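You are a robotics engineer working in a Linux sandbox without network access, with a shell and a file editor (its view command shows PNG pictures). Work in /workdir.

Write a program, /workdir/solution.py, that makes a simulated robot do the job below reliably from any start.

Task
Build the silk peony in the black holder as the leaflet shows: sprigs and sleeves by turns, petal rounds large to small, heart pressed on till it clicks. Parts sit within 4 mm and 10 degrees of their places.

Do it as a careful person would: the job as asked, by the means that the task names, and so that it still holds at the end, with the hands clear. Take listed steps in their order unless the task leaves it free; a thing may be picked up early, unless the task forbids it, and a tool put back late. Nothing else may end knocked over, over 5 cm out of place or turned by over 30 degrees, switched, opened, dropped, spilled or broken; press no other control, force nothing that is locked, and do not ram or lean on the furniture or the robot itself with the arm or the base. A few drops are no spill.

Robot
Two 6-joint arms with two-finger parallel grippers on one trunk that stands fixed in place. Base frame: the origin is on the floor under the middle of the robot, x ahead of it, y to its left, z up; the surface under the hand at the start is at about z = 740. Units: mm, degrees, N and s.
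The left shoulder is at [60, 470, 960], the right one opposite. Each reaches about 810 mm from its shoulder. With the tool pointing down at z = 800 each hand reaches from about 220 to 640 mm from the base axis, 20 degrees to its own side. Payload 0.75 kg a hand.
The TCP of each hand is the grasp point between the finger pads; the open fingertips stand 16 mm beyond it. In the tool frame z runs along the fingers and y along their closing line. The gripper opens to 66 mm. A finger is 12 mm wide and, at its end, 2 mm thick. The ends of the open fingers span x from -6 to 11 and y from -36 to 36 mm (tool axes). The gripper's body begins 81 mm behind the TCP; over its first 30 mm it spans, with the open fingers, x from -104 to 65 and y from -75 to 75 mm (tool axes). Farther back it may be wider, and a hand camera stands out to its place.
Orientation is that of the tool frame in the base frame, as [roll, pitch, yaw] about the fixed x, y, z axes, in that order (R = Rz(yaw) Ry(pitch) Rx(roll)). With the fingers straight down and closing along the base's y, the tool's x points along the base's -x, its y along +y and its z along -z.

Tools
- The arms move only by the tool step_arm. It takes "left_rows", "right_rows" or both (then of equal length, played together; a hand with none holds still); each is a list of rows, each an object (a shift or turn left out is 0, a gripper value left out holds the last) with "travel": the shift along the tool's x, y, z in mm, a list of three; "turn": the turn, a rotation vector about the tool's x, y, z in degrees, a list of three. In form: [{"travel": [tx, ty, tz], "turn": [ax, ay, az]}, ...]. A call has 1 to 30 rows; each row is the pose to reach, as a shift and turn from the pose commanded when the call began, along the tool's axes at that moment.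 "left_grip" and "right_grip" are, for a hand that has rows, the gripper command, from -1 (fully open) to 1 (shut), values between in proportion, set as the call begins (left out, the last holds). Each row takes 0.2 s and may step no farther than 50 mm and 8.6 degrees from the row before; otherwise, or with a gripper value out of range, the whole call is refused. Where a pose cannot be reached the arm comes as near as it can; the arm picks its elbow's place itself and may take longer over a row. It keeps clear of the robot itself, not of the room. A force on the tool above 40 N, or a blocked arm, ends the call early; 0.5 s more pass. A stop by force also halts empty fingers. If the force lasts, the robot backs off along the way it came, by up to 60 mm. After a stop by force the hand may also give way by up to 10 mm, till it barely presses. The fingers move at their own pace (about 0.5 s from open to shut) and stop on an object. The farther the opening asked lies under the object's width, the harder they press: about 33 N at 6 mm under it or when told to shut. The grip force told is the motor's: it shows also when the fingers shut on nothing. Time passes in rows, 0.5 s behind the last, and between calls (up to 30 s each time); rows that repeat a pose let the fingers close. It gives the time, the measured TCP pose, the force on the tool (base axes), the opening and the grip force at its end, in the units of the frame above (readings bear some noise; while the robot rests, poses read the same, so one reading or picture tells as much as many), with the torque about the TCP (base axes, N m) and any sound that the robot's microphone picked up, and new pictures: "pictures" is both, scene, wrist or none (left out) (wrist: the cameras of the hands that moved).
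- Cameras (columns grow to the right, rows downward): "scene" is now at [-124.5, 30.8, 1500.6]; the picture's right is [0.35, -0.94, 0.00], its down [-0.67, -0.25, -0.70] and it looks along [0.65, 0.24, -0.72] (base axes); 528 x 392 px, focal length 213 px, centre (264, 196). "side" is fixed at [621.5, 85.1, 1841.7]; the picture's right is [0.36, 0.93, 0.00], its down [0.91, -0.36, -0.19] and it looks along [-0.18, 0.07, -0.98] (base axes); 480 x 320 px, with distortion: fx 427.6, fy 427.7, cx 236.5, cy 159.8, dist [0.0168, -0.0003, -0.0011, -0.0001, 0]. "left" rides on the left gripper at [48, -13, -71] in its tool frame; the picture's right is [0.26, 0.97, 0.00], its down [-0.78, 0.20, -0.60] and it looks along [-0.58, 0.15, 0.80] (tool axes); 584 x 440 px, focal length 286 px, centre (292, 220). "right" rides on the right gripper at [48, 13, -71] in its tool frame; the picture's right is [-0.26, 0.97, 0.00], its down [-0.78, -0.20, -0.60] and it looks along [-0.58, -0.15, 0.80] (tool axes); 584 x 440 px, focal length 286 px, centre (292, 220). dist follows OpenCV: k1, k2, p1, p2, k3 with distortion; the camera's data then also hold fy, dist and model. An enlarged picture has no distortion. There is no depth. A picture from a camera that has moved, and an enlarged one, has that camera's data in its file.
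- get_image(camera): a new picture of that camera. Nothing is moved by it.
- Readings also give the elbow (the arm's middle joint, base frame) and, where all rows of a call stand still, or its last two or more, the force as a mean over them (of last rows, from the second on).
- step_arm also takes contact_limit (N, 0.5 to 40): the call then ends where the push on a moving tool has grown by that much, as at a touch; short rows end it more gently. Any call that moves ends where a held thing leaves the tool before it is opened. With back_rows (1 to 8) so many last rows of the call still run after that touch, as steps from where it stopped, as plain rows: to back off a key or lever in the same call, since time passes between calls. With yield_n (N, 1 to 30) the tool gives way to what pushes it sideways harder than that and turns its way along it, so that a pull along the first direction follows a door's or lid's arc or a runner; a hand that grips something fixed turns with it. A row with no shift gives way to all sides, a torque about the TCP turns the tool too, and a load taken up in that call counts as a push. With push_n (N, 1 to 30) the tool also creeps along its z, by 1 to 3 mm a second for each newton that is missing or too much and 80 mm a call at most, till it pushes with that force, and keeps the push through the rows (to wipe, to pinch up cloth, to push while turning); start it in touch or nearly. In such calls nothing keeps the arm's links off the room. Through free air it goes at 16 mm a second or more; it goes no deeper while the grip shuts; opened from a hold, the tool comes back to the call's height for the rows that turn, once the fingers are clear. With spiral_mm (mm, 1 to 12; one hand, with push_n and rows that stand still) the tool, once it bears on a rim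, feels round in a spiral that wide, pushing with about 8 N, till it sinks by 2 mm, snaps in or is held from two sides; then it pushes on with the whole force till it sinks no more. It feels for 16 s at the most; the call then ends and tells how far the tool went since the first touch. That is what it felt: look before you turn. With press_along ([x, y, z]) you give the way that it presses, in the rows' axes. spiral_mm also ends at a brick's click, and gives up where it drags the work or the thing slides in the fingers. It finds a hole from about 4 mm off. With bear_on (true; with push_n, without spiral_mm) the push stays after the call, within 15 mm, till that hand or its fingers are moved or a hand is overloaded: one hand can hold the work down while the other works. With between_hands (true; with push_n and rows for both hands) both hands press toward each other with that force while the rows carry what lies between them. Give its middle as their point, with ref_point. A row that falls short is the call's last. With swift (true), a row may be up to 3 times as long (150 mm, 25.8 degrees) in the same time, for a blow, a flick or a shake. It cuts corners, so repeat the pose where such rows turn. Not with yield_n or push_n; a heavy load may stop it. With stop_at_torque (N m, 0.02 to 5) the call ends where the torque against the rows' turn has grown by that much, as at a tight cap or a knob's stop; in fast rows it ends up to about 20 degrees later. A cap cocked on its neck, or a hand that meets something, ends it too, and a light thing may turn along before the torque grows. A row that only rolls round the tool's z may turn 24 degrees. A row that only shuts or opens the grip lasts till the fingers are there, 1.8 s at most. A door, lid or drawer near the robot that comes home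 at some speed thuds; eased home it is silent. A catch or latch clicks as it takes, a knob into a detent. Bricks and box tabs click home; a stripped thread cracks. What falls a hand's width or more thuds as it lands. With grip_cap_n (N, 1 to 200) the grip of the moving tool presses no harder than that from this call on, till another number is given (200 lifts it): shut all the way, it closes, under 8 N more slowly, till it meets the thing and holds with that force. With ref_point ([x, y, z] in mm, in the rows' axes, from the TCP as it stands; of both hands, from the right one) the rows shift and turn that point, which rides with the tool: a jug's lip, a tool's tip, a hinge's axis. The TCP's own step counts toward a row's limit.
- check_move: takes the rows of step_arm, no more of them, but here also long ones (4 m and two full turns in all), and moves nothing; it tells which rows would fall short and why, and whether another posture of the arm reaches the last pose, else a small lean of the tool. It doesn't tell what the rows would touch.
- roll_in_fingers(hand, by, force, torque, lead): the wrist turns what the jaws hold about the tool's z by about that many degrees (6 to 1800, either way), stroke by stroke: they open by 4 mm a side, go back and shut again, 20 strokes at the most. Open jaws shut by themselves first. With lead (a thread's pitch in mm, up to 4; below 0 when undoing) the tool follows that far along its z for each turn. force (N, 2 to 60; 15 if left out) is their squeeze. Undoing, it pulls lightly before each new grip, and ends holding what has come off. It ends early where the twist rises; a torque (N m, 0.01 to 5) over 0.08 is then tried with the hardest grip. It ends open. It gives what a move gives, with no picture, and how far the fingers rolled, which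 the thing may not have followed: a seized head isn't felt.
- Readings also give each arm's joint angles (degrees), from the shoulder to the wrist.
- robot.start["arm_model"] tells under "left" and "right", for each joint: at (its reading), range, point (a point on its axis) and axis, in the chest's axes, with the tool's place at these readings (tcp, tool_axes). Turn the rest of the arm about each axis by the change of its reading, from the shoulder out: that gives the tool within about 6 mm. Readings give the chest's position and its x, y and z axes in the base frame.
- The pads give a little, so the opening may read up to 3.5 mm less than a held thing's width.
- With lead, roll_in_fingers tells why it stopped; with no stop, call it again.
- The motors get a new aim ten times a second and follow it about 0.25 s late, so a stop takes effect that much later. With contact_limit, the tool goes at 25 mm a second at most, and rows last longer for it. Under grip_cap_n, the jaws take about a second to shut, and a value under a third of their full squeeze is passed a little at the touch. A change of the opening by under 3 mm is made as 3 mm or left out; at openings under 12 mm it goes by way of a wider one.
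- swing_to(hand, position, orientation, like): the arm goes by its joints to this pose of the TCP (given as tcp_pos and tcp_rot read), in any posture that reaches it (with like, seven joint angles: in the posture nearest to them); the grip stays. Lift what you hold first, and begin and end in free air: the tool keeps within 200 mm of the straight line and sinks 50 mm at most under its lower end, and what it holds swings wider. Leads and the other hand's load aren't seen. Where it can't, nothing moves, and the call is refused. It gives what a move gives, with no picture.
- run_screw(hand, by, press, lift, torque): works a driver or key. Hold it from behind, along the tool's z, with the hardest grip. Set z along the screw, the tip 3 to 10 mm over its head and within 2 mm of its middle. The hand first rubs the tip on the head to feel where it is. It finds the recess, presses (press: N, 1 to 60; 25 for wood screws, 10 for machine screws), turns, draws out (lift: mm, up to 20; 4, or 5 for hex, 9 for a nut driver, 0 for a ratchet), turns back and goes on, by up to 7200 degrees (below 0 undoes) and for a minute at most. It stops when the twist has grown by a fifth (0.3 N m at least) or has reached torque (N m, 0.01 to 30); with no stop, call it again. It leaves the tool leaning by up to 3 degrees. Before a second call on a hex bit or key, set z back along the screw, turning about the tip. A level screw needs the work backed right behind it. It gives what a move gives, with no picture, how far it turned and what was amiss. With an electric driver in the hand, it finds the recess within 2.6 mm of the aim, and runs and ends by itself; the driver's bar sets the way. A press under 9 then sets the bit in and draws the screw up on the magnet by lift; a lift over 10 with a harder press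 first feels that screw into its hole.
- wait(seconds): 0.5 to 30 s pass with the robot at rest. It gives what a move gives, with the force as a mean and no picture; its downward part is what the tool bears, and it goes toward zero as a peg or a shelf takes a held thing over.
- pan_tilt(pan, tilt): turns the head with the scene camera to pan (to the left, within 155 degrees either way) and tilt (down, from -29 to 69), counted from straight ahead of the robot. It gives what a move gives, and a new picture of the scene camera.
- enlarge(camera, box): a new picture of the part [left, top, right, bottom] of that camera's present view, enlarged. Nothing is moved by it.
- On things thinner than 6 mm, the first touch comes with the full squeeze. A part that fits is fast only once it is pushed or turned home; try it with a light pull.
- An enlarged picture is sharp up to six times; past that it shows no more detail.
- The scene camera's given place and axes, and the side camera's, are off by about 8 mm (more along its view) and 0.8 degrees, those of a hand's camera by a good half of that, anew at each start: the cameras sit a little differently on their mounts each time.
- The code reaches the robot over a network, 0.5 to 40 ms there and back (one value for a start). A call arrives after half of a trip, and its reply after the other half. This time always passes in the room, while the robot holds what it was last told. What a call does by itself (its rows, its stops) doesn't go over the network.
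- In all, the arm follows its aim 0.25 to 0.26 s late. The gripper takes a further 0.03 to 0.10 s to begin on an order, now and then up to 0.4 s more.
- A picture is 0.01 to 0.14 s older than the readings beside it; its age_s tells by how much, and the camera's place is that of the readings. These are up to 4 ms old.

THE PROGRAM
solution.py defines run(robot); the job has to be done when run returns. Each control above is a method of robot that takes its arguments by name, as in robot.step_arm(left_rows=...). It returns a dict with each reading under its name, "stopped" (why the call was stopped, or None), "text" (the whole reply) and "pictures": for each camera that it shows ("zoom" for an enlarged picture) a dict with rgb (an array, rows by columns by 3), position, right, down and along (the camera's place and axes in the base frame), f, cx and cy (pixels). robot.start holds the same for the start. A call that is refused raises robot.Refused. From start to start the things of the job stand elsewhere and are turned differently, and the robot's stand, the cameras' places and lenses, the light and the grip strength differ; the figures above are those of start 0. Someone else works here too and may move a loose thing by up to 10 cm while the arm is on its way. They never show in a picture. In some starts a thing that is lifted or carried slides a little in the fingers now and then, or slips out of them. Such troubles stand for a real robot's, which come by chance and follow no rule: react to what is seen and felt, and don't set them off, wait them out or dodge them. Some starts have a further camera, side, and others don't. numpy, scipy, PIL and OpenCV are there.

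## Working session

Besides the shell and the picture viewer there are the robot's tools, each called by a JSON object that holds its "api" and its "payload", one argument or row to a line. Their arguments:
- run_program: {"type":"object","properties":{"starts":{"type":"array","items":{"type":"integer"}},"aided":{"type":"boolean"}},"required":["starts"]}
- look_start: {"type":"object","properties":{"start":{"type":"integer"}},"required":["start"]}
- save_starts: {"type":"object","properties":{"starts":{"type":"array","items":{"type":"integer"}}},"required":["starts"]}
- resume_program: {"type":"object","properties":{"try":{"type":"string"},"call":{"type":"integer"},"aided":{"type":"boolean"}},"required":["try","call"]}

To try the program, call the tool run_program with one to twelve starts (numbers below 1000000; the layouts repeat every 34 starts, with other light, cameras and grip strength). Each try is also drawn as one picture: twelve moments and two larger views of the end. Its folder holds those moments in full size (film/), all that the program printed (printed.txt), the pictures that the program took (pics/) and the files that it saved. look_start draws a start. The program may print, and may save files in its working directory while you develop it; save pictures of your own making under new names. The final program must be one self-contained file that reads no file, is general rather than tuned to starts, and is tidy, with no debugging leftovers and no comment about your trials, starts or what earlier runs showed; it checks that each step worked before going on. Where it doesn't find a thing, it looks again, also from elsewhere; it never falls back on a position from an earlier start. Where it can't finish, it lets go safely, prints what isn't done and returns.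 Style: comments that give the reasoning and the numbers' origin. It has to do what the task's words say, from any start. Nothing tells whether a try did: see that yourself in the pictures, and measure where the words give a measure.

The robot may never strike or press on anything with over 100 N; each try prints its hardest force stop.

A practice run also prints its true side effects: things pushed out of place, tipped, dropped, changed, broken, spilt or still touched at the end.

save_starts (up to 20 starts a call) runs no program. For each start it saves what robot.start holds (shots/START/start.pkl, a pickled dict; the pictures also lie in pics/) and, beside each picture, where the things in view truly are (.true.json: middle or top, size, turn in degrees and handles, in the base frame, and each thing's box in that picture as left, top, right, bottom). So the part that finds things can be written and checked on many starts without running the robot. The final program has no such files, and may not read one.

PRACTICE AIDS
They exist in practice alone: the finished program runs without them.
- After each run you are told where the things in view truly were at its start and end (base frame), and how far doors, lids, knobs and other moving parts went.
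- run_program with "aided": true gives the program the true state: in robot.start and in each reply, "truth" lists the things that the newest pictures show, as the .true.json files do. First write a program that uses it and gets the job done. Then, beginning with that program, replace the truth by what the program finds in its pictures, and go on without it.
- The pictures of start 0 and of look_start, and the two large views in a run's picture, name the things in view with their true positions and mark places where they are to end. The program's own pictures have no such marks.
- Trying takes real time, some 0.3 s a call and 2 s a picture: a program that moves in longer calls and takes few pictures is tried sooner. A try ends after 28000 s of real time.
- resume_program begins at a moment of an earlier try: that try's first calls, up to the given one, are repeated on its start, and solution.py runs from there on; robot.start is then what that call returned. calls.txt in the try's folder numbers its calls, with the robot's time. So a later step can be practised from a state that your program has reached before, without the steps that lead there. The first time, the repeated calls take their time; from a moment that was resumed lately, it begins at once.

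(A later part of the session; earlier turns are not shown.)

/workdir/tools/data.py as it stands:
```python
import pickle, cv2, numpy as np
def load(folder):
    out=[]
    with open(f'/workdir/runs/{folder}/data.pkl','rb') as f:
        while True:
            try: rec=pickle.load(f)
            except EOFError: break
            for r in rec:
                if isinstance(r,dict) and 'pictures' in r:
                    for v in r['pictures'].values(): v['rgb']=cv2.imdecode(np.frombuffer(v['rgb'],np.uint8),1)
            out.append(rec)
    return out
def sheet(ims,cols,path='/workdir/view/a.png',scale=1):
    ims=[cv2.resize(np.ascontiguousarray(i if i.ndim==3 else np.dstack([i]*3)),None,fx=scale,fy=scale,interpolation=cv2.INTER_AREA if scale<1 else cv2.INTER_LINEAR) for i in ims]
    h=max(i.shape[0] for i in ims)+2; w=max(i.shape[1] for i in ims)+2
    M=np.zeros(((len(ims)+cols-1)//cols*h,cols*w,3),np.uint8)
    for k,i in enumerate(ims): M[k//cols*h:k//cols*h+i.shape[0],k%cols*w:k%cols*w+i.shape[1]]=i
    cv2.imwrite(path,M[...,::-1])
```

```bash
cd /workdir; cat src/40_calibrate.py src/50_room.py; cat tools/s.sh tools/l.sh tools/pics.py
```

```text
# --------------------------------------------------------------- calibration

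FINGER_CORNERS = np.array([[8.7, -32.8, 15.2], [8.7, 32.8, 15.2]])     # the open pads' corners nearest the camera


def find_fingers(arm, views):
    """The fingers are what is dark in all pictures. Gives their mask and the pixels of their tips' corners."""
    bright = np.sort([view.rgb[..., 1] for view in views], 0)[-2].astype(np.float32)
    limit = 0.25 * np.median(bright[:100]) + 0.75 * np.percentile(bright, 12)
    labels = ndimage.label(bright < 1.3 * limit)[0]
    nominal = View(arm.robot.start["pictures"][arm.side], *arm.mount)
    covered, corners = np.zeros(bright.shape, bool), []
    for corner in FINGER_CORNERS:
        cells = np.argwhere(np.isin(labels, labels[-60:, :120] if corner[1] < 0 else labels[-60:, -120:]) & (labels > 0))
        covered[tuple(cells.T)] = True
        way = unit(nominal.pixel(corner + [1, -np.sign(corner[1]), 1]) - nominal.pixel(corner))
        cells = cells[norm(cells[:, ::-1] - nominal.pixel(corner)) < 70]
        rough = cells[(cells[:, ::-1] @ way).argmax(), ::-1]
        # Eight times enlarged, the outline at half brightness gives the corner to a fraction of a pixel.
        patch = cv2.resize(cv2.getRectSubPix(bright, (13, 13), rough.astype(float).tolist()), None, fx=8, fy=8, interpolation=cv2.INTER_CUBIC)
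        inside = (np.argwhere(patch < np.percentile(patch, (8, 70)).mean())[:, ::-1] - 51.5) / 8
        corners.append(rough + inside[inside @ way > (inside @ way).max() - 0.3].mean(0) + 0.6 * way)
    return grown(covered, 3), np.array(corners)


def adjust(arms, scene, parts, sightings):
    """Bundle adjustment of both arms' errors, the scene camera's and the hubs' places to all sightings of the hubs."""
    # How far off each may be: joint offsets, foot and hand camera of each arm, scene camera, hubs.
    spread = np.r_[np.tile(np.repeat([3, 3, 5, 0.7, 6, 0.6], 3), 2), np.repeat([8, 0.8], 3),
                   np.ravel([[30, 30, 0.1 if part.kind in ("round", "holder") else 6] for part in parts])]
    guess = np.r_[np.zeros(42), np.ravel([part.top for part in parts])]
    columns = [[np.array(column) for column in zip(*seen)] for seen in sightings]

    def misses(values):
        tops, out = values[42:].reshape(-1, 3), [(values - guess) / spread]
        for number, (arm, (which, pixels, focal, joints)) in enumerate(zip(arms + [None], columns)):
            if arm:
                errors = values[18 * number:18 * number + 18]
                place, axes = arm.camera(joints, errors)
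                hand = View(arm.robot.start["pictures"][arm.side], *arm.camera_on_hand(errors))
                out.append((hand.pixel(FINGER_CORNERS) - arm.corners).ravel() * 2)
            else:
                place, axes = scene[0] + values[36:39], (turn(values[39:42]) @ scene[1])[None]
            local = ((tops[which] - place)[:, None] @ axes)[:, 0]
            out.append((focal[:, None] * local[:, :2] / local[:, 2:] - pixels).ravel() * 2)     # good to half a pixel
        return np.concatenate(out)

    start = np.r_[arms[0].errors, arms[1].errors, guess[36:]]
    values = least_squares(misses, start, loss="soft_l1", x_scale=spread, ftol=1e-4).x
    values = least_squares(misses, values, loss="cauchy", x_scale=spread, ftol=1e-4).x
    return values, np.median(abs(misses(values)[len(values):])) / 2


def study_poses(arm, marks, count):
    """Joint angles, as unlike each other as can be, that point the camera at the marks from well above the things."""
    found, sight = [], arm.mount[1] @ unit([0, -0.25, 1])
    for mark, swing, tilt, cant, distance in itertools.product(marks, (-70, -35, 0, 35, 70), (-20, -5, 10), (-18, 0, 18), (210, 330)):
        axes = lean(azimuth_of(mark - SHOULDER[arm.side]) + swing, tilt) @ turn([cant, 0, 0])
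        tcp = mark - axes @ (sight * distance + arm.mount[0])
        joints, hull = arm.solve(tcp, axes), tcp + np.r_[BODY, [PAD]] @ axes.T
        if (joints is not None and 30 < joints[2] < 140 and abs(joints[3]) < 70 and joints[4] > 25 and (axes @ sight)[2] < -0.8
                and hull[:, 0].max() < 570 and hull[:, 2].min() > TABLE + 85 and tcp[0] > 260):
            found.append(joints)
    found = np.array(found)
    scaled, chosen = found / found.std(0), [0]
    while len(chosen) < count:
        chosen.append(norm(scaled[:, None] - scaled[chosen]).min(1).argmax())
    rest, tour = list(found[chosen]), [arm.joints()]
    while rest:
        tour.append(rest.pop(norm(np.array(rest) - tour[-1]).argmin()))
    return tour[1:]


def table_colour(views):
    """Most of the middle of the table is bare."""
    drawn = [Chart((340, -250), (640, 450), TABLE, 8).draw([view]) for view in views]
    return np.median(np.concatenate([rgb[seen] for rgb, seen in drawn]), 0)


# ---------------------------------------------------------- keeping the hands clear

PAD = np.array([3.7, 0.0, 15.3])        # middle of the fingertips' 10 mm wide end, as the hand cameras show it
FLOWER_RADIUS = 72                      # half a sprig
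SPAN = 720                              # how far from its shoulder a leaning hand still takes things off the table


def reach(side, points):
    return norm((points - SHOULDER[side])[..., :2])


def shared(points):
    """Whether both hands get there. That patch is small, and all parts from the right have to pass through it."""
    return np.maximum(reach("left", points), reach("right", points)) < SPAN


def finger_points(opening):
    """Points on the fingers, which widen by 16 and 12 degrees and thicken from 10 mm behind their ends on."""
    return np.array([[x, way * (opening / 2 + thick), PAD[2] - back] for back in (0, 3, 6, 10, 15, 20, 27, 35, 45, 55)
                     for x in np.linspace(-1.4 - 0.29 * back, 8.9 + 0.22 * back, 4)
                     for thick in (0, 2.5 + 0.35 * max(0, back - 10)) for way in (-1, 1)])


# The gripper's body is a cross: the fingers' rail along y, and a narrower part along x.
BODY = np.array([[x, y, z] for x in np.linspace(-104, 65, 8) for y in np.linspace(-75, 75, 7) for z in (-81, -112, -145)
                 if abs(y) < 30 or abs(x) < 35] + [[48, -13, -62], [48, 13, -62]])


def arm_points(arm, joints, hand):
    """The hand's points (tool axes) and points round the forearm in the base frame, for each set of joint angles."""
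    tcp, axes, wrist, elbow = true_chain(arm.side, np.atleast_2d(joints), arm.errors)
    spine = wrist[:, None] + (elbow - wrist)[:, None] * np.linspace(0, 0.8, 9)[:, None]
    forearm = (spine[:, :, None] + 40 * np.r_[np.eye(3), -np.eye(3)]).reshape(len(tcp), -1, 3)
    return np.concatenate([tcp[:, None] + hand @ axes.transpose(0, 2, 1), forearm], 1)


class Room:
    """How high things stand on the table, cell by cell of the survey's chart."""

    def __init__(self, survey):
        self.chart = chart = survey.chart
        colours = survey.colours
        bare = survey.open & (colours.strength < 0.14) & (colours.light > -0.7)
        even = (abs(colours.blue - colours.red) < 0.08) & (ndimage.gaussian_gradient_magnitude(colours.light, 1.5) < 0.02)
        self.table = chart.outline(chart.points[tuple(blobs(~grown(~(bare & even), 6), 1)[0].T)])
        # Things may be put where there is no wood, even under a part. The table's edge shows up to 25 mm too near.
        wood = ~grown(~grown(~grown(~(colours["wood"] & survey.open), 1), 13), 12)
        self.spare = ~grown(~self.table, 25) & ~wood
        other = self.table & survey.open & ~bare
        for part in survey.parts:
            for middle, radius, top in part.discs():
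                other &= ~chart.outline(cylinder(middle, radius + 5, TABLE, top + 4), survey.eye)
        # Bare wood is the flat pin board or the stem's rest; what else is there is taken to be 40 mm high.
        self.fixed = np.where(grown(~grown(~other, 2), 3), TABLE + 9, TABLE)
        self.fixed[other & grown(~grown(~(other & ~colours["wood"]), 5), 20)] = TABLE + 40
        for cells in blobs(survey.paper, 3000):
            sheet = np.zeros(chart.shape, bool)
            sheet[tuple(cells.T)] = True
            sheet &= self.table[np.maximum(sheet.argmax(0) - 15, 0), np.arange(chart.shape[1])]      # it stands on the table
            if (colours.strength[sheet] > 0.3).sum() > 0.004 * sheet.sum():   # printed, so no wall: 235 mm high, leaning back a little
                self.fixed = np.maximum(self.fixed, TABLE + np.minimum(5 * np.cumsum(sheet, 0) * sheet, 235))
        self.fixed[[0, -1]] = self.fixed[:, [0, -1]] = TABLE

    def heights(self, discs):
        heights = self.fixed.astype(np.float32)
        for middle, radius, top in discs:
            mask = self.chart.outline(circle(middle, radius))
            heights[mask] = np.maximum(heights[mask], top)
        return Heights(self.chart, heights)


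class Heights:
    def __init__(self, chart, heights):
        self.chart, self.exact = chart, heights
        self.wide = cv2.dilate(heights, (disc(16) > 0.5).astype(np.uint8))     # nothing slips between points 25 mm apart

    def gap(self, points, exact=False):
        """Least height of the points over what stands below them, or distance from the robot's trunk."""
        gaps = points[..., 2] - (self.exact if exact else self.wide)[self.chart.index(points)]
        trunk = np.maximum(points[..., 0] - 80, abs(points[..., 1]) - 300)
        beam = np.maximum(points[..., 0] - 140, points[..., 2] - 990)       # it carries the shoulders
        return np.min([gaps, trunk, beam], 0).min(-1)


def clearance(arm, other, heights):
    """A function that gives, for sets of joint angles, the arm's room to the things and to the other arm."""
    hand = np.r_[BODY, finger_points(arm.opening())[::5], arm.load]
    obstacle = cKDTree(arm_points(other, other.joints(), np.r_[BODY, finger_points(other.opening()), other.load])[0])

    def room_at(joints):
        points = arm_points(arm, joints, hand)
        return np.minimum(heights.gap(points), obstacle.query(points, distance_upper_bound=80)[0].min(-1) - 15)

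    return room_at


def plan_path(start, goal, room_at):
    """Corners in joint space of a free way from start to goal, by random trees from both ends; None if none is found."""

    def advance(a, b):
        # A rising arm sags up to 20 mm under its command, so 35 mm are kept; near an end, where it is slow, less.
        joints = np.linspace(a, b, int(abs(b - a).max() / 2) + 2)
        from_end = np.minimum(norm(joints[:, :3] - start[:3]), norm(joints[:, :3] - goal[:3]))
        free = (room_at(joints) > np.minimum(5 + 2 * from_end, 35)) | (from_end < 2.5)
        return b if free.all() else joints[max(0, free.argmin() - 2)]

    def grow(tree, target):
        way = min(tree, key=lambda way: norm((way[-1] - target) * weights))
        tree.append(way + [advance(way[-1], target)])
        return tree[-1]

    def shorten(way):
        corners = [way[0]]
        while len(way) > 1:
            way = way[next((k for k in range(len(way) - 1, 1, -1) if advance(way[0], way[k]) is way[k]), 1):]
            corners.append(way[0])
        return corners

    random, weights = np.random.default_rng(0), np.array([1, 1, 1, 0.3, 0.5, 0.2])
    if advance(start, goal) is goal:
        return [goal]
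    trees, ways = ([[start]], [[goal]]), []
    for count in range(600):
        target = start + (goal - start) * random.uniform() + random.normal(size=6) * [15, 20, 20, 5, 10, 5]
        first = grow(trees[count % 2], np.clip(target, np.r_[JOINT_LOW[:4], 15, JOINT_LOW[5]], JOINT_HIGH))
        second = grow(trees[1 - count % 2], first[-1])
        if second[-1] is first[-1]:
            ways.append(shorten(second + first[-2::-1] if count % 2 else first + second[-2::-1]))
            if len(ways) == 8:
                break
    return min(ways, key=lambda way: norm(np.diff(way, axis=0) * weights).sum())[1:] if ways else None


# -------------------------------------------------------------------- grasps

# Height of the fingertips over the part's underside, its width there, the opening to come down with, and the squeeze.
# The calyx's sepals leave only the top of its hub free. The stamen ring is held by its filaments.
GRIP = {"round": (3.8, 13, 21, 200), "sprig": (3.5, 13, 22, 200), "sleeve": (11, 11, 24, 200), "calyx": (8.5, 13, 18, 200),
        "stamen": (10, 21, 30, 10), "heart": (11, 16, 27, 200), "stem": (52, 11, 36, 200)}
STEEPEST = {70: 40, 84: 40, 98: 43}      # the most that fingers inside a cup can lean before they touch its rim
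OUTSIDE = {42: (11, 40, 54, 10), 56: (14, 54, 66, 10)}      # the two smallest cups leave no room for fingers round their hubs


class Grasp:
    """The fingers close level, leaning by tilt toward yaw; their point offset (tool axes) comes to point."""

    def __init__(self, part, yaw, tilt):
        self.yaw, self.tilt, self.axes = yaw, tilt, lean(yaw, tilt)
        self.height, self.width, self.opening, self.force = OUTSIDE.get(part.width, GRIP[part.kind])
        axis, self.point = part.axis, part.top - part.axis * (HUB_HEIGHT[part.kind] - self.height)
        if part.lying():                # the fingertips reach past its axis, as far as the table lets them
            self.offset = PAD - [0, 0, 7 if part.kind == "stem" and self.point[2] > STEM_REST - 4 else 2]
            if part.kind == "sleeve" and axis @ self.axes[:, 2] > 0:
                axis = -axis
        else:                           # the lower corner of a leaning fingertip stays close to that height
            drop = 0.7 if part.kind == "calyx" else 1.8
            self.offset = PAD + [np.sign(tilt) * np.clip(5.2 - drop / max(abs(np.sin(np.radians(tilt))), 0.1), 0, 3), 0, 0]
        self.tcp = self.point - self.axes @ self.offset
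        self.up = unit(self.axes.T @ axis * [1, 0, 1])      # the part's axis and the middle of its underside, in tool axes
        self.foot = self.offset - self.up * self.height

    def upright(self, yaw):
        """Tool axes that hold the part upright."""
        return lean(yaw, np.degrees(np.arctan2(-self.up[0], -self.up[2])))


# summary of a batch
cd /workdir; for d in runs/$1_*; do echo "== $d: $(grep -c gripped $d/log.txt) grips, last $(grep confirm $d/log.txt | tail -1 | cut -d' ' -f4-)"; grep -E "TROUBLE|Error|Trouble:|DONE|PRINT|HEARD|SHORT|NOT" $d/log.txt | grep -v 'raise ' | cut -c1-${3:-150} | tail -n ${2:-8}; done
cd /workdir; grep -v -e survey -e travel -e calibrated -e '^  *[-0-9]' ${4:+-E -e "$4"} runs/${3:-$(ls runs | tail -1)}/log.txt | cut -c1-${2:-200} | tail -n ${1:-60}
# usage: pics.py run cols scale camera from to [rot]
exec(open('/workdir/tools/env.py').read())
run,cols,sc,cam=sys.argv[1],int(sys.argv[2]),float(sys.argv[3]),sys.argv[4]
sel=set()
for a in sys.argv[5].split(','):
    a=[int(v) for v in a.split('-')]; sel|=set(range(a[0],a[-1]+1))
gain=float(sys.argv[6]) if len(sys.argv)>6 else 1
ims=[]
for r in load(run):
    if r[0] in('enlarge','get_image') and r[1] in sel and cam in('any',r[2]['camera']):
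        p=list(r[3]['pictures'].values())[0]; I=p['rgb']
        if p['down'][2]>0.3 and abs(p['along'][2])<.7: I=I[::-1,::-1]
        I=np.clip(I*gain,0,255).astype(np.uint8); cv2.putText(I,str(r[1]),(4,28),0,1,(255,255,0),2); ims.append(I)
sheet(ims,cols,scale=sc); print(len(ims))
```

```bash
cd /workdir; sh tools/l.sh 40 220 050_start99; echo; sh tools/l.sh 200 200 050_start100 | head -120
```

```text
203 378s search [('56 mm petal round', [424.0, -3.0, 748.0]), ('112 mm petal round', [421.0, 174.0, 748.0]), ('84 mm petal round', [556.0, 152.0, 748.0]), ('holder', [527.0, -8.0, 780.0])]
205 383s search [('56 mm petal round', [423.0, -2.0, 748.0]), ('112 mm petal round', [421.0, 175.0, 748.0]), ('98 mm petal round', [375.0, 309.0, 748.0]), ('122 mm petal round', [616.0, 318.0, 748.0]), ('42 mm petal roun
207 388s search [('56 mm petal round', [424.0, -2.0, 748.0]), ('84 mm petal round', [556.0, 152.0, 748.0]), ('112 mm petal round', [421.0, 176.0, 748.0]), ('holder', [526.0, -8.0, 780.0])]
209 392s search [('112 mm petal round', [422.0, 176.0, 748.0]), ('56 mm petal round', [424.0, -2.0, 748.0]), ('42 mm petal round', [556.0, 156.0, 748.0]), ('holder', [527.0, -7.0, 780.0]), ('sprig', [402.0, -381.0, 748.0
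211 396s search [('56 mm petal round', [424.0, -2.0, 748.0]), ('112 mm petal round', [421.0, 175.0, 748.0]), ('84 mm petal round', [556.0, 152.0, 748.0]), ('holder', [527.0, -7.0, 780.0]), ('stamen', [272.0, -61.0, 747.0
213 402s search [('42 mm petal round', [490.0, -114.0, 748.0]), ('56 mm petal round', [424.0, -2.0, 748.0]), ('84 mm petal round', [556.0, 152.0, 748.0]), ('122 mm petal round', [619.0, 317.0, 748.0]), ('112 mm petal rou
215 406s search [('42 mm petal round', [491.0, -115.0, 748.0]), ('42 mm petal round', [805.0, -221.0, 748.0]), ('holder', [528.0, -6.0, 780.0]), ('sprig', [475.0, -326.0, 748.0]), ('calyx', [544.0, -350.0, 752.0]), ('sle
217 410s search [('56 mm petal round', [424.0, -3.0, 748.0]), ('holder', [529.0, -7.0, 780.0]), ('sleeve', [392.0, -186.0, 762.0]), ('sleeve', [427.0, -135.0, 762.0])]
221 421s search [('70 mm petal round', [573.0, -178.0, 748.0]), ('42 mm petal round', [491.0, -115.0, 748.0]), ('56 mm petal round', [424.0, -3.0, 748.0]), ('112 mm petal round', [421.0, 172.0, 748.0]), ('42 mm petal rou
223 425s search [('42 mm petal round', [491.0, -116.0, 748.0]), ('70 mm petal round', [574.0, -178.0, 748.0]), ('56 mm petal round', [424.0, -5.0, 748.0]), ('holder', [527.0, -6.0, 780.0]), ('sleeve', [426.0, -133.0, 762
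225 429s search [('84 mm petal round', [557.0, 150.0, 748.0]), ('42 mm petal round', [490.0, -114.0, 748.0]), ('56 mm petal round', [425.0, -4.0, 748.0]), ('42 mm petal round', [375.0, 308.0, 748.0]), ('holder', [527.0, 
227 433s search [('56 mm petal round', [424.0, -3.0, 748.0]), ('84 mm petal round', [556.0, 151.0, 748.0]), ('112 mm petal round', [421.0, 173.0, 748.0]), ('122 mm petal round', [618.0, 315.0, 748.0]), ('98 mm petal roun
229 439s search [('56 mm petal round', [424.0, -3.0, 748.0]), ('84 mm petal round', [555.0, 151.0, 748.0]), ('122 mm petal round', [616.0, 314.0, 748.0]), ('42 mm petal round', [491.0, -115.0, 748.0]), ('holder', [528.0,
231 443s search [('42 mm petal round', [491.0, -115.0, 748.0]), ('70 mm petal round', [573.0, -178.0, 748.0]), ('holder', [527.0, -7.0, 780.0]), ('sprig', [402.0, -383.0, 748.0]), ('sprig', [474.0, -331.0, 748.0]), ('hea
233 447s search [('56 mm petal round', [424.0, -3.0, 748.0]), ('42 mm petal round', [490.0, -115.0, 748.0]), ('70 mm petal round', [574.0, -178.0, 748.0]), ('sprig', [542.0, -367.0, 748.0]), ('heart', [335.0, -454.0, 756
235 451s search [('112 mm petal round', [421.0, 174.0, 748.0]), ('84 mm petal round', [555.0, 151.0, 748.0]), ('holder', [528.0, -8.0, 780.0])]
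237 456s search [('56 mm petal round', [424.0, -3.0, 748.0]), ('42 mm petal round', [491.0, -116.0, 748.0]), ('70 mm petal round', [573.0, -178.0, 748.0]), ('calyx', [471.0, -296.0, 752.0]), ('calyx', [402.0, -351.0, 752
239 459s search [('112 mm petal round', [419.0, 173.0, 748.0]), ('56 mm petal round', [424.0, -3.0, 748.0]), ('42 mm petal round', [832.0, -243.0, 748.0]), ('holder', [532.0, -8.0, 780.0]), ('stamen', [269.0, -65.0, 747.
240 466s TROUBLE the stem is not in sight
253 483s search [('98 mm petal round', [374.0, 309.0, 748.0]), ('112 mm petal round', [419.0, 175.0, 748.0]), ('56 mm petal round', [422.0, -2.0, 748.0]), ('84 mm petal round', [554.0, 152.0, 748.0]), ('holder', [528.0, 
255 487s search [('112 mm petal round', [421.0, 175.0, 748.0]), ('56 mm petal round', [423.0, -2.0, 748.0]), ('84 mm petal round', [556.0, 152.0, 748.0]), ('holder', [527.0, -8.0, 780.0])]
257 492s search [('56 mm petal round', [423.0, -2.0, 748.0]), ('112 mm petal round', [421.0, 175.0, 748.0]), ('98 mm petal round', [375.0, 309.0, 748.0]), ('122 mm petal round', [616.0, 318.0, 748.0]), ('42 mm petal roun
259 497s search [('56 mm petal round', [424.0, -1.0, 748.0]), ('84 mm petal round', [556.0, 153.0, 748.0]), ('112 mm petal round', [421.0, 178.0, 748.0]), ('holder', [526.0, -7.0, 780.0])]
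261 502s search [('112 mm petal round', [421.0, 176.0, 748.0]), ('56 mm petal round', [424.0, -3.0, 748.0]), ('42 mm petal round', [556.0, 155.0, 748.0]), ('holder', [527.0, -8.0, 780.0]), ('sprig', [401.0, -382.0, 748.0
263 506s search [('56 mm petal round', [423.0, -3.0, 748.0]), ('112 mm petal round', [422.0, 175.0, 748.0]), ('84 mm petal round', [555.0, 152.0, 748.0]), ('holder', [527.0, -8.0, 780.0]), ('stamen', [273.0, -60.0, 747.0
265 513s search [('42 mm petal round', [490.0, -115.0, 748.0]), ('56 mm petal round', [424.0, -3.0, 748.0]), ('122 mm petal round', [619.0, 317.0, 748.0]), ('84 mm petal round', [556.0, 151.0, 748.0]), ('112 mm petal rou
267 517s search [('42 mm petal round', [491.0, -116.0, 748.0]), ('42 mm petal round', [803.0, -221.0, 748.0]), ('holder', [527.0, -7.0, 780.0]), ('sprig', [474.0, -326.0, 748.0]), ('calyx', [544.0, -355.0, 752.0]), ('cal
269 520s search [('56 mm petal round', [424.0, -3.0, 748.0]), ('holder', [529.0, -7.0, 780.0]), ('sleeve', [392.0, -185.0, 762.0]), ('sleeve', [428.0, -136.0, 762.0])]
273 531s search [('42 mm petal round', [490.0, -115.0, 748.0]), ('56 mm petal round', [424.0, -3.0, 748.0]), ('70 mm petal round', [573.0, -178.0, 748.0]), ('holder', [527.0, -6.0, 780.0]), ('calyx', [472.0, -293.0, 752.
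275 535s search [('112 mm petal round', [420.0, 174.0, 748.0]), ('56 mm petal round', [423.0, -3.0, 748.0]), ('42 mm petal round', [818.0, -239.0, 748.0]), ('holder', [531.0, -7.0, 780.0]), ('stamen', [270.0, -66.0, 747.
277 539s search [('56 mm petal round', [424.0, -3.0, 748.0]), ('122 mm petal round', [615.0, 313.0, 748.0]), ('42 mm petal round', [491.0, -115.0, 748.0]), ('84 mm petal round', [555.0, 151.0, 748.0]), ('holder', [527.0,
279 543s search [('42 mm petal round', [491.0, -115.0, 748.0]), ('70 mm petal round', [573.0, -178.0, 748.0]), ('holder', [527.0, -7.0, 780.0]), ('sprig', [402.0, -383.0, 748.0]), ('sprig', [473.0, -332.0, 748.0]), ('sta
281 547s search [('56 mm petal round', [424.0, -3.0, 748.0]), ('42 mm petal round', [490.0, -116.0, 748.0]), ('70 mm petal round', [574.0, -178.0, 748.0]), ('sprig', [542.0, -367.0, 748.0]), ('heart', [335.0, -454.0, 756
283 551s search [('112 mm petal round', [421.0, 174.0, 748.0]), ('42 mm petal round', [555.0, 152.0, 748.0]), ('holder', [528.0, -8.0, 780.0])]
285 558s search [('42 mm petal round', [491.0, -116.0, 748.0]), ('70 mm petal round', [574.0, -178.0, 748.0]), ('56 mm petal round', [423.0, -3.0, 748.0]), ('42 mm petal round', [768.0, -199.0, 748.0]), ('holder', [527.0
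287 562s search [('42 mm petal round', [490.0, -117.0, 748.0]), ('70 mm petal round', [573.0, -178.0, 748.0]), ('56 mm petal round', [424.0, -3.0, 748.0]), ('112 mm petal round', [421.0, 171.0, 748.0]), ('42 mm petal rou
289 565s search [('84 mm petal round', [556.0, 150.0, 748.0]), ('122 mm petal round', [619.0, 313.0, 748.0]), ('56 mm petal round', [424.0, -3.0, 748.0]), ('42 mm petal round', [375.0, 307.0, 748.0]), ('holder', [527.0, 
291 569s search [('56 mm petal round', [424.0, -3.0, 748.0]), ('112 mm petal round', [421.0, 174.0, 748.0]), ('84 mm petal round', [556.0, 150.0, 748.0]), ('122 mm petal round', [618.0, 315.0, 748.0]), ('98 mm petal roun
292 576s TROUBLE the stem is not in sight
302 578s PRINT Not finished: the stem is not in sight. Still to go on: stem, sprig, sleeve, sprig, sleeve, sprig, sleeve, calyx, 122 mm petal round, 112 mm petal round, 98 mm petal round, 84 mm petal round, 70 mm petal r

69 104s relocate 70 mm petal round right [594.48  -7.75 747.49] [361.    6.  747.5] 70.85506083102972
74 131s inspect 70 mm petal round [593.84  -8.1  747.49] [-0.64 -0.35 -0.  ] 0.2615383293724431
84 140s down [-1.36 -0.75 -2.08] [ 1.61 -1.88  0.02] [4.  4.5 3.7 4.4 5.1 7.2 7.8 7.2 7.6 6.2]
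85 142s gripped 70 mm petal round 0.0 40.85506083102972 37 [-0.63  0.   -0.78] [ 7.8  -0.   18.39]
85 142s TROUBLE the 70 mm petal round was not gripped
98 152s blocked 70 mm petal round
98 152s relocate 70 mm petal round right [574.55 -20.98 747.5 ] [370.   -3.  747.5] 56.109738990934666
103 166s inspect 70 mm petal round [576.46 -20.49 745.69] [ 1.91  0.48 -1.81] 0.1535425752366211
113 175s down [ 0.43  0.11 -0.55] [ 1.19 -1.16  0.2 ] [3.4 4.2 3.6 3.6 3.9 4.4 4.3 5.7 4.3 4.8]
114 176s gripped 70 mm petal round 11.8 41.109738990934666 30 [-0.52  0.   -0.85] [ 6.63 -0.   19.21]
123 190s down [-0.4  -0.17 -0.27] [ 0.29 -0.07 -0.29] [5.3 4.4 4.5 3.9 5.  4.3 4.2]
131 211s outline stem [303.95 226.26 757.02] [ 0.06 -1.    0.01] 0.3791642155295451
131 211s inspect stem [303.95 226.26 757.02] [ 0.25 -2.16  0.02] 0.3791642155295451
137 217s down [-0.39 -0.9  -0.44] [-0.24 -0.04 -0.32] [4.7 3.8 4.6 5.  5.2 4.5]
138 218s gripped stem 9.6 -86.49200215922629 -30 [-0.87  0.   -0.5 ] [49.19 -0.   34.23]
143 227s watch [(10, 205), (90, 205)]
149 238s sight stem mouth [-0.08 -0.35  0.23] 0.06 end [-0.14  0.12 -0.11] 0.15
161 248s above 6 [-0.19 -0.23 -0.92]
162 249s enter [-0.41  0.18 -0.45] [0.8, -0.4, 3.9]
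163 250s enter [-0.42  0.26  0.85] [1.2, -1.3, 3.8]
164 250s enter [-0.16 -0.2   2.79] [3.5, -2.8, 4.4]
165 251s enter [0.46 0.15 5.15] [3.2, -1.6, 3.4]
167 254s led 24 [ 1.06 -0.76 23.47]
172 265s confirm ('stem', 0) 12.0
172 265s relocate sprig right [ 381.  -281.   748.5] [325.   60.  748.5] 65.0
177 273s inspect sprig [ 380.17 -280.42  748.41] [-0.83  0.58 -0.09] 0.11014305313114528
185 280s down [-0.91 -1.24  0.32] [0.03 0.21 0.07] [4.7 4.3 4.1 5.6 4.4 5.3 4.6 3.9]
186 281s gripped sprig 13.8 80.0 18 [-0.31  0.   -0.95] [ 5.92  0.   17.83]
196 294s down [-0.25 -0.63  0.65] [ 0.28 -0.16  0.01] [4.  2.3 3.5 3.3 3.9 3.  3.5 5.6]
204 310s inspect sprig [324.71  60.16 748.24] [-0.29  0.16 -0.26] 0.0973169329617647
214 319s down [-1.42  0.88  0.56] [-0.56 -0.63 -0.1 ] [4.7 4.3 4.2 5.5 5.  6.  5.1 4.9 4.2 5.1]
215 320s gripped sprig 13.8 245.0 34 [-0.57  0.   -0.82] [ 7.96 -0.   17.3 ]
220 329s watch [(25, 205), (105, 205)]
227 345s sight sprig mouth [0.12 0.3  0.23] 0.16 end [ 0.35 -0.47  0.14] 0.16
243 359s above 10 [ 0.34 -0.26  2.65]
244 359s enter [ 0.76 -0.04  4.64] [15.4, -16.3, 3.9]
253 372s led 85 [ 0.68  0.61 83.52]
254 373s HEARD ['heard: thud']
258 386s confirm ('sprig', 0) 15.5
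263 395s outline sleeve [269.17   2.28 762.61] [0.   0.05 1.  ] 0.08854857691483013
263 395s inspect sleeve [269.17   2.28 762.61] [-0.14  0.75  0.61] 0.08854857691483013
270 402s down [-1.07 -0.1  -0.1 ] [ 0.04  0.01 -0.34] [5.3 4.5 5.8 5.3 5.3 5.8 7. ]
271 403s gripped sleeve 9.4 -95.92536740304834 37 [-0.6  0.  -0.8] [13.37 -0.   23.96]
276 410s watch [(25, 205), (105, 205)]
283 426s sight sleeve mouth [-0.3  -0.07  0.08] 0.04 end [ 0.41 -1.19  0.02] 0.04
294 435s above 5 [ 0.22  0.13 -2.37]
295 436s enter [0.35 0.05 0.03] [14.6, -14.6, 4.5]
296 436s enter [0.39 0.18 2.73] [14.9, -15.0, 4.4]
297 437s enter [0.25 0.38 3.22] [13.1, -13.2, 3.6]
298 438s enter [0.47 0.49 4.82] [13.2, -14.3, 4.9]
307 450s led 85 [ 0.    0.06 83.7 ]
312 464s confirm ('sleeve', 0) 14.5
312 464s relocate sprig right [ 459.  -269.   748.5] [325.   51.  748.5] 74.0
317 472s inspect sprig [ 458.27 -268.49  747.3 ] [-0.73  0.51 -1.2 ] 0.09949030349058266
324 479s down [-0.22  0.05  0.38] [-0.1  -0.02 -0.39] [3.7 3.6 4.5 4.4 4.4 5.1 4.3]
325 480s gripped sprig 13.8 104.0 18 [-0.31 -0.   -0.95] [ 5.46  0.   18.31]
333 492s down [-0.3   0.15 -0.29] [ 0.04 -0.02  0.42] [2.5 4.2 4.6 4.  4.7 3.6]
341 510s inspect sprig [325.3   50.45 749.52] [ 0.3  -0.55  1.02] 0.0020867649428954905
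348 517s down [-0.04 -0.53  0.59] [ 0.01  0.13 -0.18] [-3.3  5.4  5.3  5.5  6.1  6.2  6.6]
349 518s gripped sprig 13.0 234.0 43 [-0.68 -0.   -0.73] [ 8.04 -0.   17.5 ]
354 529s watch [(30, 205), (110, 205)]
361 545s sight sprig mouth [0.27 0.31 0.25] 0.03 end [-0.9   0.02  0.14] 0.01
374 556s above 7 [-0.19  0.01 -0.81]
375 557s enter [-0.18 -0.46  3.6 ] [12.9, -21.8, 3.4]
376 558s enter [ 0.03 -0.98  6.1 ] [13.1, -21.3, 3.0]
385 570s led 85 [ 0.25 -0.3  83.78]
390 585s confirm ('sprig', 0) 15.5
390 585s relocate sleeve right [ 324.41 -179.98  762.  ] [316.  42. 762.] 62.644971605631625
395 593s outline sleeve [ 316.54 -177.93  770.73] [-0.18 -0.15  0.97] 0.5676253629472582
395 593s inspect sleeve [ 316.56 -177.66  771.29] [-7.85  2.32  9.29] 0.01443017457752284
401 598s down [ 0.86 -0.31 -0.8 ] [-0.06  0.46  0.06] [4.5 4.4 4.3 3.5 4.6 4.8]
402 599s gripped sleeve 9.8 47.644971605631625 10 [-0.17  0.   -0.99] [ 5.91  0.   26.82]
410 609s down [1.81 2.2  0.3 ] [ 0.4  -0.15 -0.15] [2.7 3.2 3.6 4.4 4.7 4.2]
418 626s outline sleeve [314.66  42.77 762.69] [0.   0.05 1.  ] 0.08294942521902927
418 626s inspect sleeve [314.66  42.77 762.69] [-1.34  0.77  0.69] 0.08294942521902927
424 632s down [-0.44 -0.11 -0.78] [-0.33  0.52  0.22] [5.5 5.1 5.6 6.2 5.5 6.2]
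425 632s gripped sleeve 9.8 -89.11505466927139 37 [-0.61 -0.   -0.79] [13.36 -0.   24.34]
430 642s watch [(25, 205), (105, 205)]
437 656s sight sleeve mouth [-0.14 -0.54  0.11] 0.14 end [ 0.33 -1.49 -0.2 ] 0.03
453 670s above 10 [ 0.1  -0.12 -1.07]
454 671s enter [-0.01  0.44  0.02] [13.1, -14.6, 4.3]
455 672s enter [0.16 0.12 2.65] [11.8, -13.4, 3.1]
456 673s enter [ 0.18 -0.01  4.84] [12.4, -13.2, 4.3]
465 684s led 85 [-0.05  0.88 84.01]
470 697s confirm ('sleeve', 0) 17.5
470 697s relocate sprig right [ 581.  -242.   748.5] [334.   69.  748.5] 57.0
475 704s inspect sprig [ 579.32 -240.37  749.18] [-1.68  1.63  0.68] 0.1245254698843944
482 711s down [0.14 0.14 0.87] [-0.    0.09 -0.31] [3.6 3.3 4.2 4.2 4.  4.5 5.7]
483 712s gripped sprig 13.8 72.0 18 [-0.31 -0.   -0.95] [ 5.6   0.   17.55]
492 728s down [ 0.28 -0.57 -0.32] [ 0.12 -0.19  0.15] [3.8 3.5 3.2 4.  4.4 4.2]
500 744s inspect sprig [333.36  69.56 748.23] [-0.64  0.56 -0.27] 0.11807936186351616
508 752s down [-1.05  0.75 -0.07] [-0.82 -0.59 -0.15] [4.2 4.7 5.7 6.1 6.1 4.1 3.7 2.6]
509 753s gripped sprig 13.1 267.0 40 [-0.65  0.   -0.76] [ 8.68 -0.   17.63]
514 762s watch [(25, 205), (105, 205)]
521 777s sight sprig mouth [-0.03 -0.11  0.26] 0.0 end [-0.07  0.04 -0.12] 0.08
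534 788s above 7 [ 0.22  0.02 -2.15]
535 788s enter [ 0.34  0.12 -0.36] [15.0, -11.7, 3.5]
536 789s enter [0.39 0.27 0.94] [9.5, -7.4, 2.6]
537 790s enter [0.4  0.41 2.83] [12.4, -10.5, 4.1]
538 791s enter [0.88 0.38 5.94] [13.1, -10.4, 4.1]
546 802s led 85 [ 0.4  -0.13 82.88]
551 816s confirm ('sprig', 0) 19.0
551 816s relocate sleeve right [ 323.33 -302.84  762.  ] [316.  42. 762.] 62.40640626802316
556 822s outline sleeve [ 317.23 -298.39  770.04] [-0.1  -0.05  0.99] 0.34576328177019944
556 822s inspect sleeve [ 317.23 -298.39  770.04] [-6.1   4.45  8.04] 0.34576328177019944
563 829s down [-0.29 -0.03 -0.21] [-0.21  0.29  0.17] [5.4 5.  4.8 4.9 4.5 3.9 4.8]
564 830s gripped sleeve 9.5 32.40640626802316 10 [-0.17  0.   -0.99] [ 6.11 -0.   25.83]
573 842s down [0.26 0.29 0.15] [ 0.88 -0.39 -0.01] [2.2 3.1 3.6 3.6 3.2 3.8 3.9]
581 858s outline sleeve [315.99  43.37 762.32] [0.   0.04 1.  ] 0.0927815336362152
581 858s inspect sleeve [315.99  43.37 762.32] [-0.01  1.37  0.32] 0.0927815336362152
588 865s down [-0.17  0.37 -0.01] [-0.2  -0.1  -0.09] [5.2 4.7 6.3 6.3 6.7 6.  5.9]
589 866s gripped sleeve 9.4 -89.11505466927139 37 [-0.6  0.  -0.8] [12.77 -0.   23.75]
594 875s watch [(25, 205), (105, 205)]
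601 890s sight sleeve mouth [-0.19  0.29  0.12] 0.06 end [-0.07 -0.84 -0.03] 0.07
614 901s above 7 [-0.21 -0.17 -2.24]
615 902s enter [-0.51  0.35 -1.83] [13.4, -12.9, 4.7]
616 903s enter [ 0.05 -0.52  3.45] [13.8, -14.5, 4.1]
617 904s enter [-0.06 -0.17  4.14] [13.2, -12.6, 3.7]
626 915s led 85 [ 0.45 -0.26 83.69]
631 930s confirm ('sleeve', 0) 18.0
```

```bash
cd /workdir; cat tools/env.py; ls runs/050_start99 runs/050_start99/film; cat runs/050_start99/printed.txt | head -20
```

```text
import sys,glob; sys.path.insert(0,'/workdir/tools')
from data import *
for f in sorted(glob.glob('/workdir/src/[0-9]*.py')): exec(compile(open(f).read(),f,'exec'))
np.set_printoptions(precision=2, suppress=True, linewidth=200)
def log(*a): print(*a)
def truths(D):
    T={}
    for r in D:
        for x in r:
            if isinstance(x,dict):
                for t in x.get('truth',[]): T[(t['name'],tuple(t['centre']))]=t
    return list(T.values())
runs/050_start99:
calls.txt
data.pkl
film
film.png
log.txt
pics
printed.txt
solution.py

runs/050_start99/film:
00_0s.png
01_21s.png
02_48s.png
03_66s.png
04_94s.png
05_145s.png
06_189s.png
07_241s.png
08_313s.png
09_370s.png
10_465s.png
11_578s.png
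```

```bash
cd /workdir; grep -v -e search -e survey -e '^  *[-0-9]' runs/050_start99/log.txt | cut -c1-260 | head -30; sed -n 66,100p runs/050_start99/calls.txt | cut -c1-200; python3 tools/pics.py 050_start99 3 0.8 any 66-83
```

```text
11 8s travel left [ 28.55  -8.79 114.12   0.34  79.65   3.74] 1
13 13s travel left [ 58.5   17.17  86.31 -15.11  87.69  21.8 ] 1
15 15s travel left [48.33 28.82 90.44 14.77 43.79 20.89] 1
17 18s travel left [20.62 30.62 87.88  9.84 86.46 59.9 ] 1
19 21s travel left [ 46.48  49.39  30.67 -10.09  98.97  83.58] 1
21 24s travel left [ 39.68  45.58  35.94  17.29 106.46  -7.43] 1
23 28s travel left [ 54.52  44.25  40.79 -11.15  79.97 -68.77] 1
25 31s travel left [ 28.17  23.9   74.33 -10.54 106.3  -64.13] 1
27 34s travel left [ 27.22  21.25 100.43  11.76  57.26 -87.07] 1
29 37s travel left [ 43.39  10.98 118.15 -19.64  38.1  -51.24] 1
31 39s travel left [ 52.65 -17.24 128.54 -27.89  72.98 -35.96] 1
33 41s travel left [ -6.11 -21.32 133.75  21.87  70.   -40.43] 1
35 45s travel left [ 18.47  -4.8  137.91  21.82  34.61  47.82] 1
37 48s travel left [ 46.15  10.22 120.89 -11.45  29.62  85.56] 1
39 50s travel left [-12.66 -30.01 114.81   0.46  85.21  -2.65] 1
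40 54s travel right [ -4.05  -9.47 118.62  28.12  72.08  42.52] 1
42 57s travel right [ 43.35   1.6  107.62 -14.1   83.45  28.22] 1
44 61s travel right [37.84 31.66 83.03 14.73 51.43 59.57] 1
46 64s travel right [ 21.49  16.64 110.72  -9.66  33.16  82.66] 1
48 66s travel right [ 43.93 -22.09 134.18 -14.66  51.71 102.3 ] 1
50 69s travel right [ 27.9   28.6   68.13   1.76 101.85  79.67] 1
52 71s travel right [61.58 59.22 31.13 -9.79 87.61 78.38] 1
54 74s travel right [ 58.36  47.97  34.69 -24.64 109.09 -26.83] 1
56 79s travel right [ 65.01  44.4   62.78 -27.97  69.34 -52.39] 1
58 81s travel right [ 45.65  52.26  44.63   9.89  81.1  -79.15] 1
60 84s travel right [ -5.63  19.92  84.33   8.53  94.43 -95.47] 1
62 88s travel right [  3.83   6.79 122.41  12.94  50.41 -91.93] 1
64 90s travel right [ 22.06 -27.66 135.93 -13.92  57.9  -60.26] 1
66 92s travel right [ 28.94  24.71  98.13 -31.87  57.06 -41.07] 1
68 94s travel right [-12.66 -30.01 114.81   0.46  85.21  -2.65] 1
66 91.6 s get_image
67 94.3 s step_arm
68 94.3 s get_image
69 98.5 s step_arm
70 122.8 s step_arm
71 127.3 s step_arm
72 127.3 s enlarge
73 129.6 s step_arm
74 129.6 s enlarge
75 130.6 s step_arm
76 131.7 s step_arm
77 133.3 s step_arm
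78 134.2 s step_arm
79 135.1 s step_arm
80 135.8 s step_arm
81 136.5 s step_arm
82 137.4 s step_arm
83 139.2 s step_arm
84 139.9 s swing_to
85 140.7 s swing_to
86 145.1 s step_arm
87 145.1 s enlarge
88 145.1 s enlarge
89 145.1 s enlarge
90 145.1 s enlarge
91 145.1 s enlarge
92 145.2 s enlarge
93 145.2 s enlarge
94 145.2 s enlarge
95 156.7 s step_arm
96 160.0 s step_arm
97 160.0 s get_image
98 164.2 s step_arm
99 164.2 s get_image
100 169.4 s step_arm
4
```

View /workdir/view/a.png

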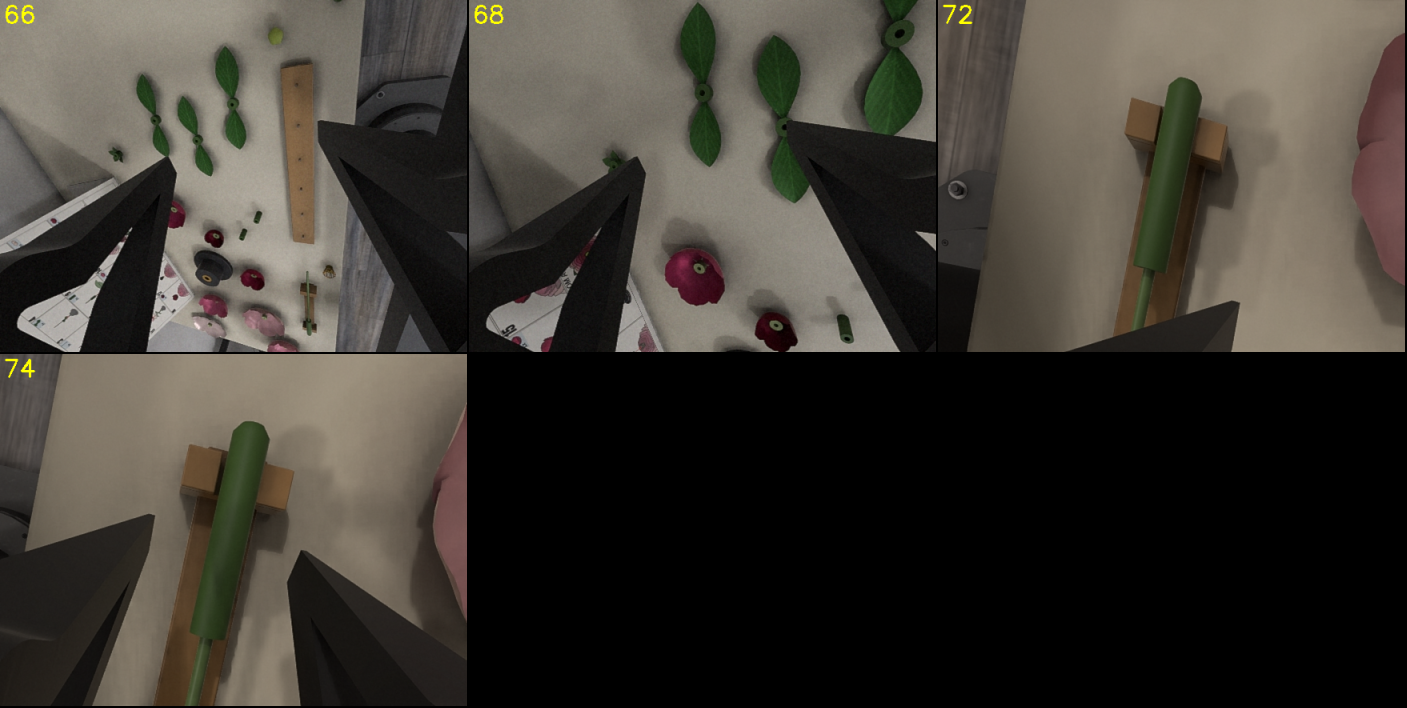

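View /workdir/runs/050_start99/film.png

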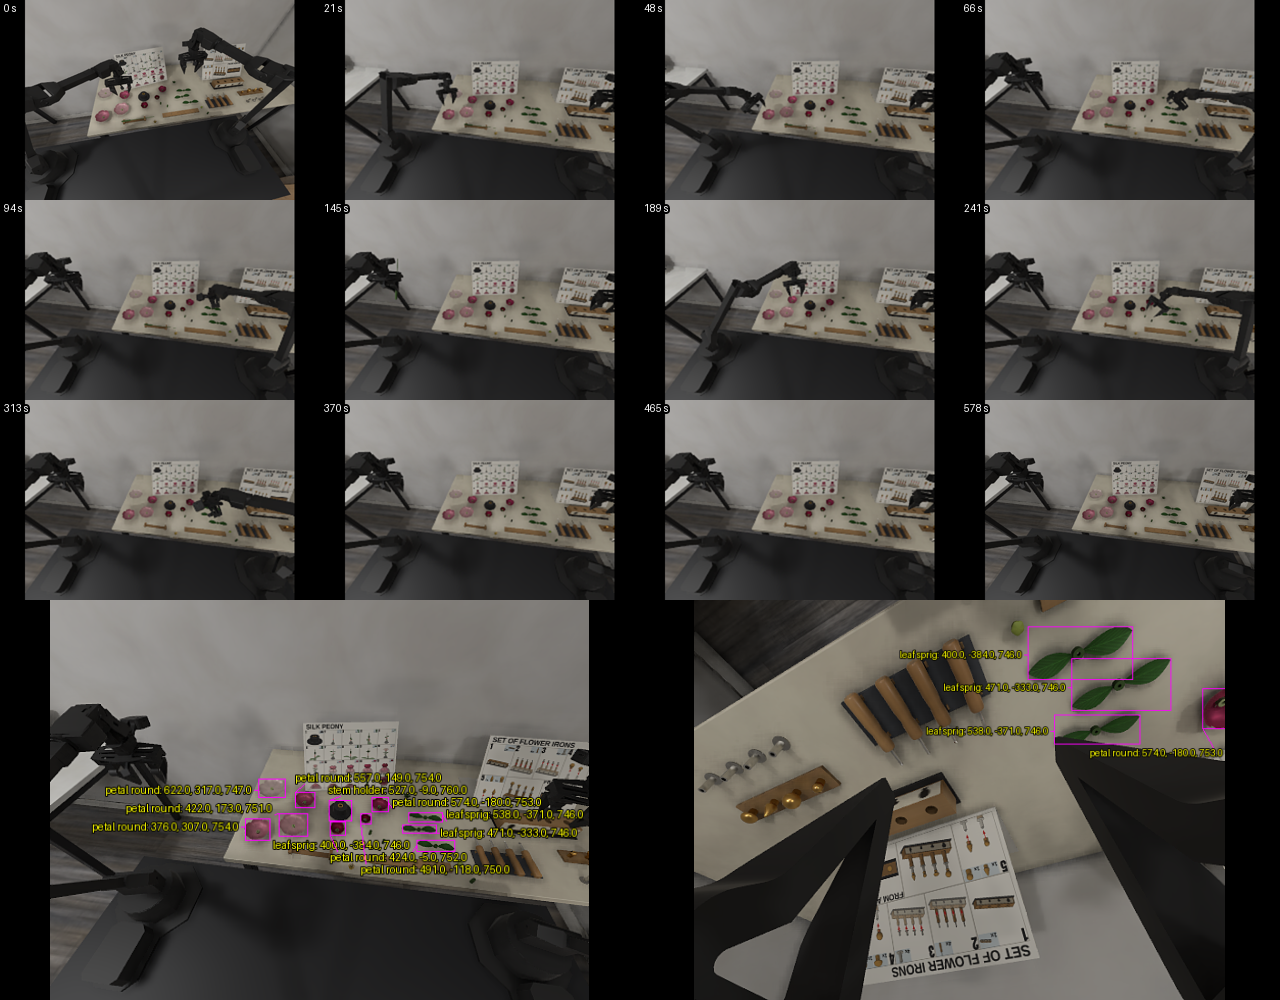

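```bash
cd /workdir; grep -v -e search -e survey -e travel -e '^  *[-0-9]' runs/050_start99/log.txt | cut -c1-260 | head -12; echo; grep -h gripped runs/050_*/log.txt | grep -v TROUBLE | awk '{k=$4; v=$5; if ($5=="mm") {v=$8}; print k, v}' | sort | awk '{a[$1]=a[$1]" "$2} END{for(k in a) print k":"a[k]}' | sort
```

```text
69 98s calibrated 0.08775453092670382 [35, 51, 29] [-0.15  0.16 -0.02  0.   -0.18  4.38 -2.85  0.63  1.3   0.3  -0.16  0.01  7.3  -2.68 -2.04  0.21  0.22 -0.05  0.37  0.19  0.07 -0.78 -0.37 -4.31  0.58  2.14  0.24  0.   -0.14  0.02  5.61 -2.24 -1.85  0.28  0.0
74 130s outline stem [307.68 109.41 759.02] [-0.   -1.    0.03] 0.38887504324916483
74 130s inspect stem [307.68 109.41 759.02] [-0.8  -0.38  2.02] 0.38887504324916483
81 136s down [-0.57 -0.62  3.08] [-0.96 -0.33 -0.3 ] [-4.9  0.6  3.3  3.2  3.6  3.5  3.5]
82 137s gripped stem 18.7 -90.08257338561167 -30 [-0.87  0.   -0.49] [50.27 -0.   30.86]
82 137s TROUBLE the stem was not gripped
95 157s HEARD ['heard: thud']
136 251s TROUBLE the stem is not in sight
188 357s TROUBLE the stem is not in sight
240 466s TROUBLE the stem is not in sight
292 576s TROUBLE the stem is not in sight
302 578s PRINT Not finished: the stem is not in sight. Still to go on: stem, sprig, sleeve, sprig, sleeve, sprig, sleeve, calyx, 122 mm petal round, 112 mm petal round, 98 mm petal round, 84 mm petal round, 70 mm petal round, 56 mm petal round, 42 mm petal rou

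112: 11.6 11.7 11.8 12.2 12.4
122: 11.9 12.2 12.2 12.4 12.5
42: 39.1 40.3 40.5 40.6 40.8 41.0 41.1
56: 51.3 52.1 52.5 54.4
70: 0.0 0.0 0.0 0.0 0.0 0.0 0.0 11.5 11.5 11.7 11.8 11.8 12.2 12.3 12.4 12.4
84: 11.8 12.2 12.2 12.2 12.4 12.4
98: 11.7 11.8 11.8 11.9 12.3
Not: finished:
calyx: 11.2 11.3 11.4 11.4 11.4 11.5 11.5 11.8 11.8 11.9
heart: 0.0 14.4 14.6 14.6 14.6 14.6 14.7
sleeve: 9.2 9.2 9.2 9.2 9.2 9.3 9.3 9.3 9.4 9.4 9.4 9.4 9.4 9.4 9.5 9.5 9.6 9.6 9.6 9.7 9.7 9.8 9.8 9.8 9.9 9.9 9.9 9.9 9.9 9.9
sprig: 11.5 12.9 12.9 13.0 13.0 13.1 13.1 13.1 13.1 13.2 13.2 13.3 13.4 13.4 13.4 13.5 13.5 13.5 13.6 13.6 13.8 13.8 13.8 13.8 13.8 13.8 13.8 13.8 13.8 13.8 13.8 13.8 13.9 13.9 13.9 13.9 13.9 13.9 14.1 14.1 14.1 14.1 15.7
stamen: 19.4 20.0 20.0 20.4 20.5 21.1 21.1 21.1
stem: 18.7 9.6 9.6 9.6 9.6 9.6 9.7 9.8
```

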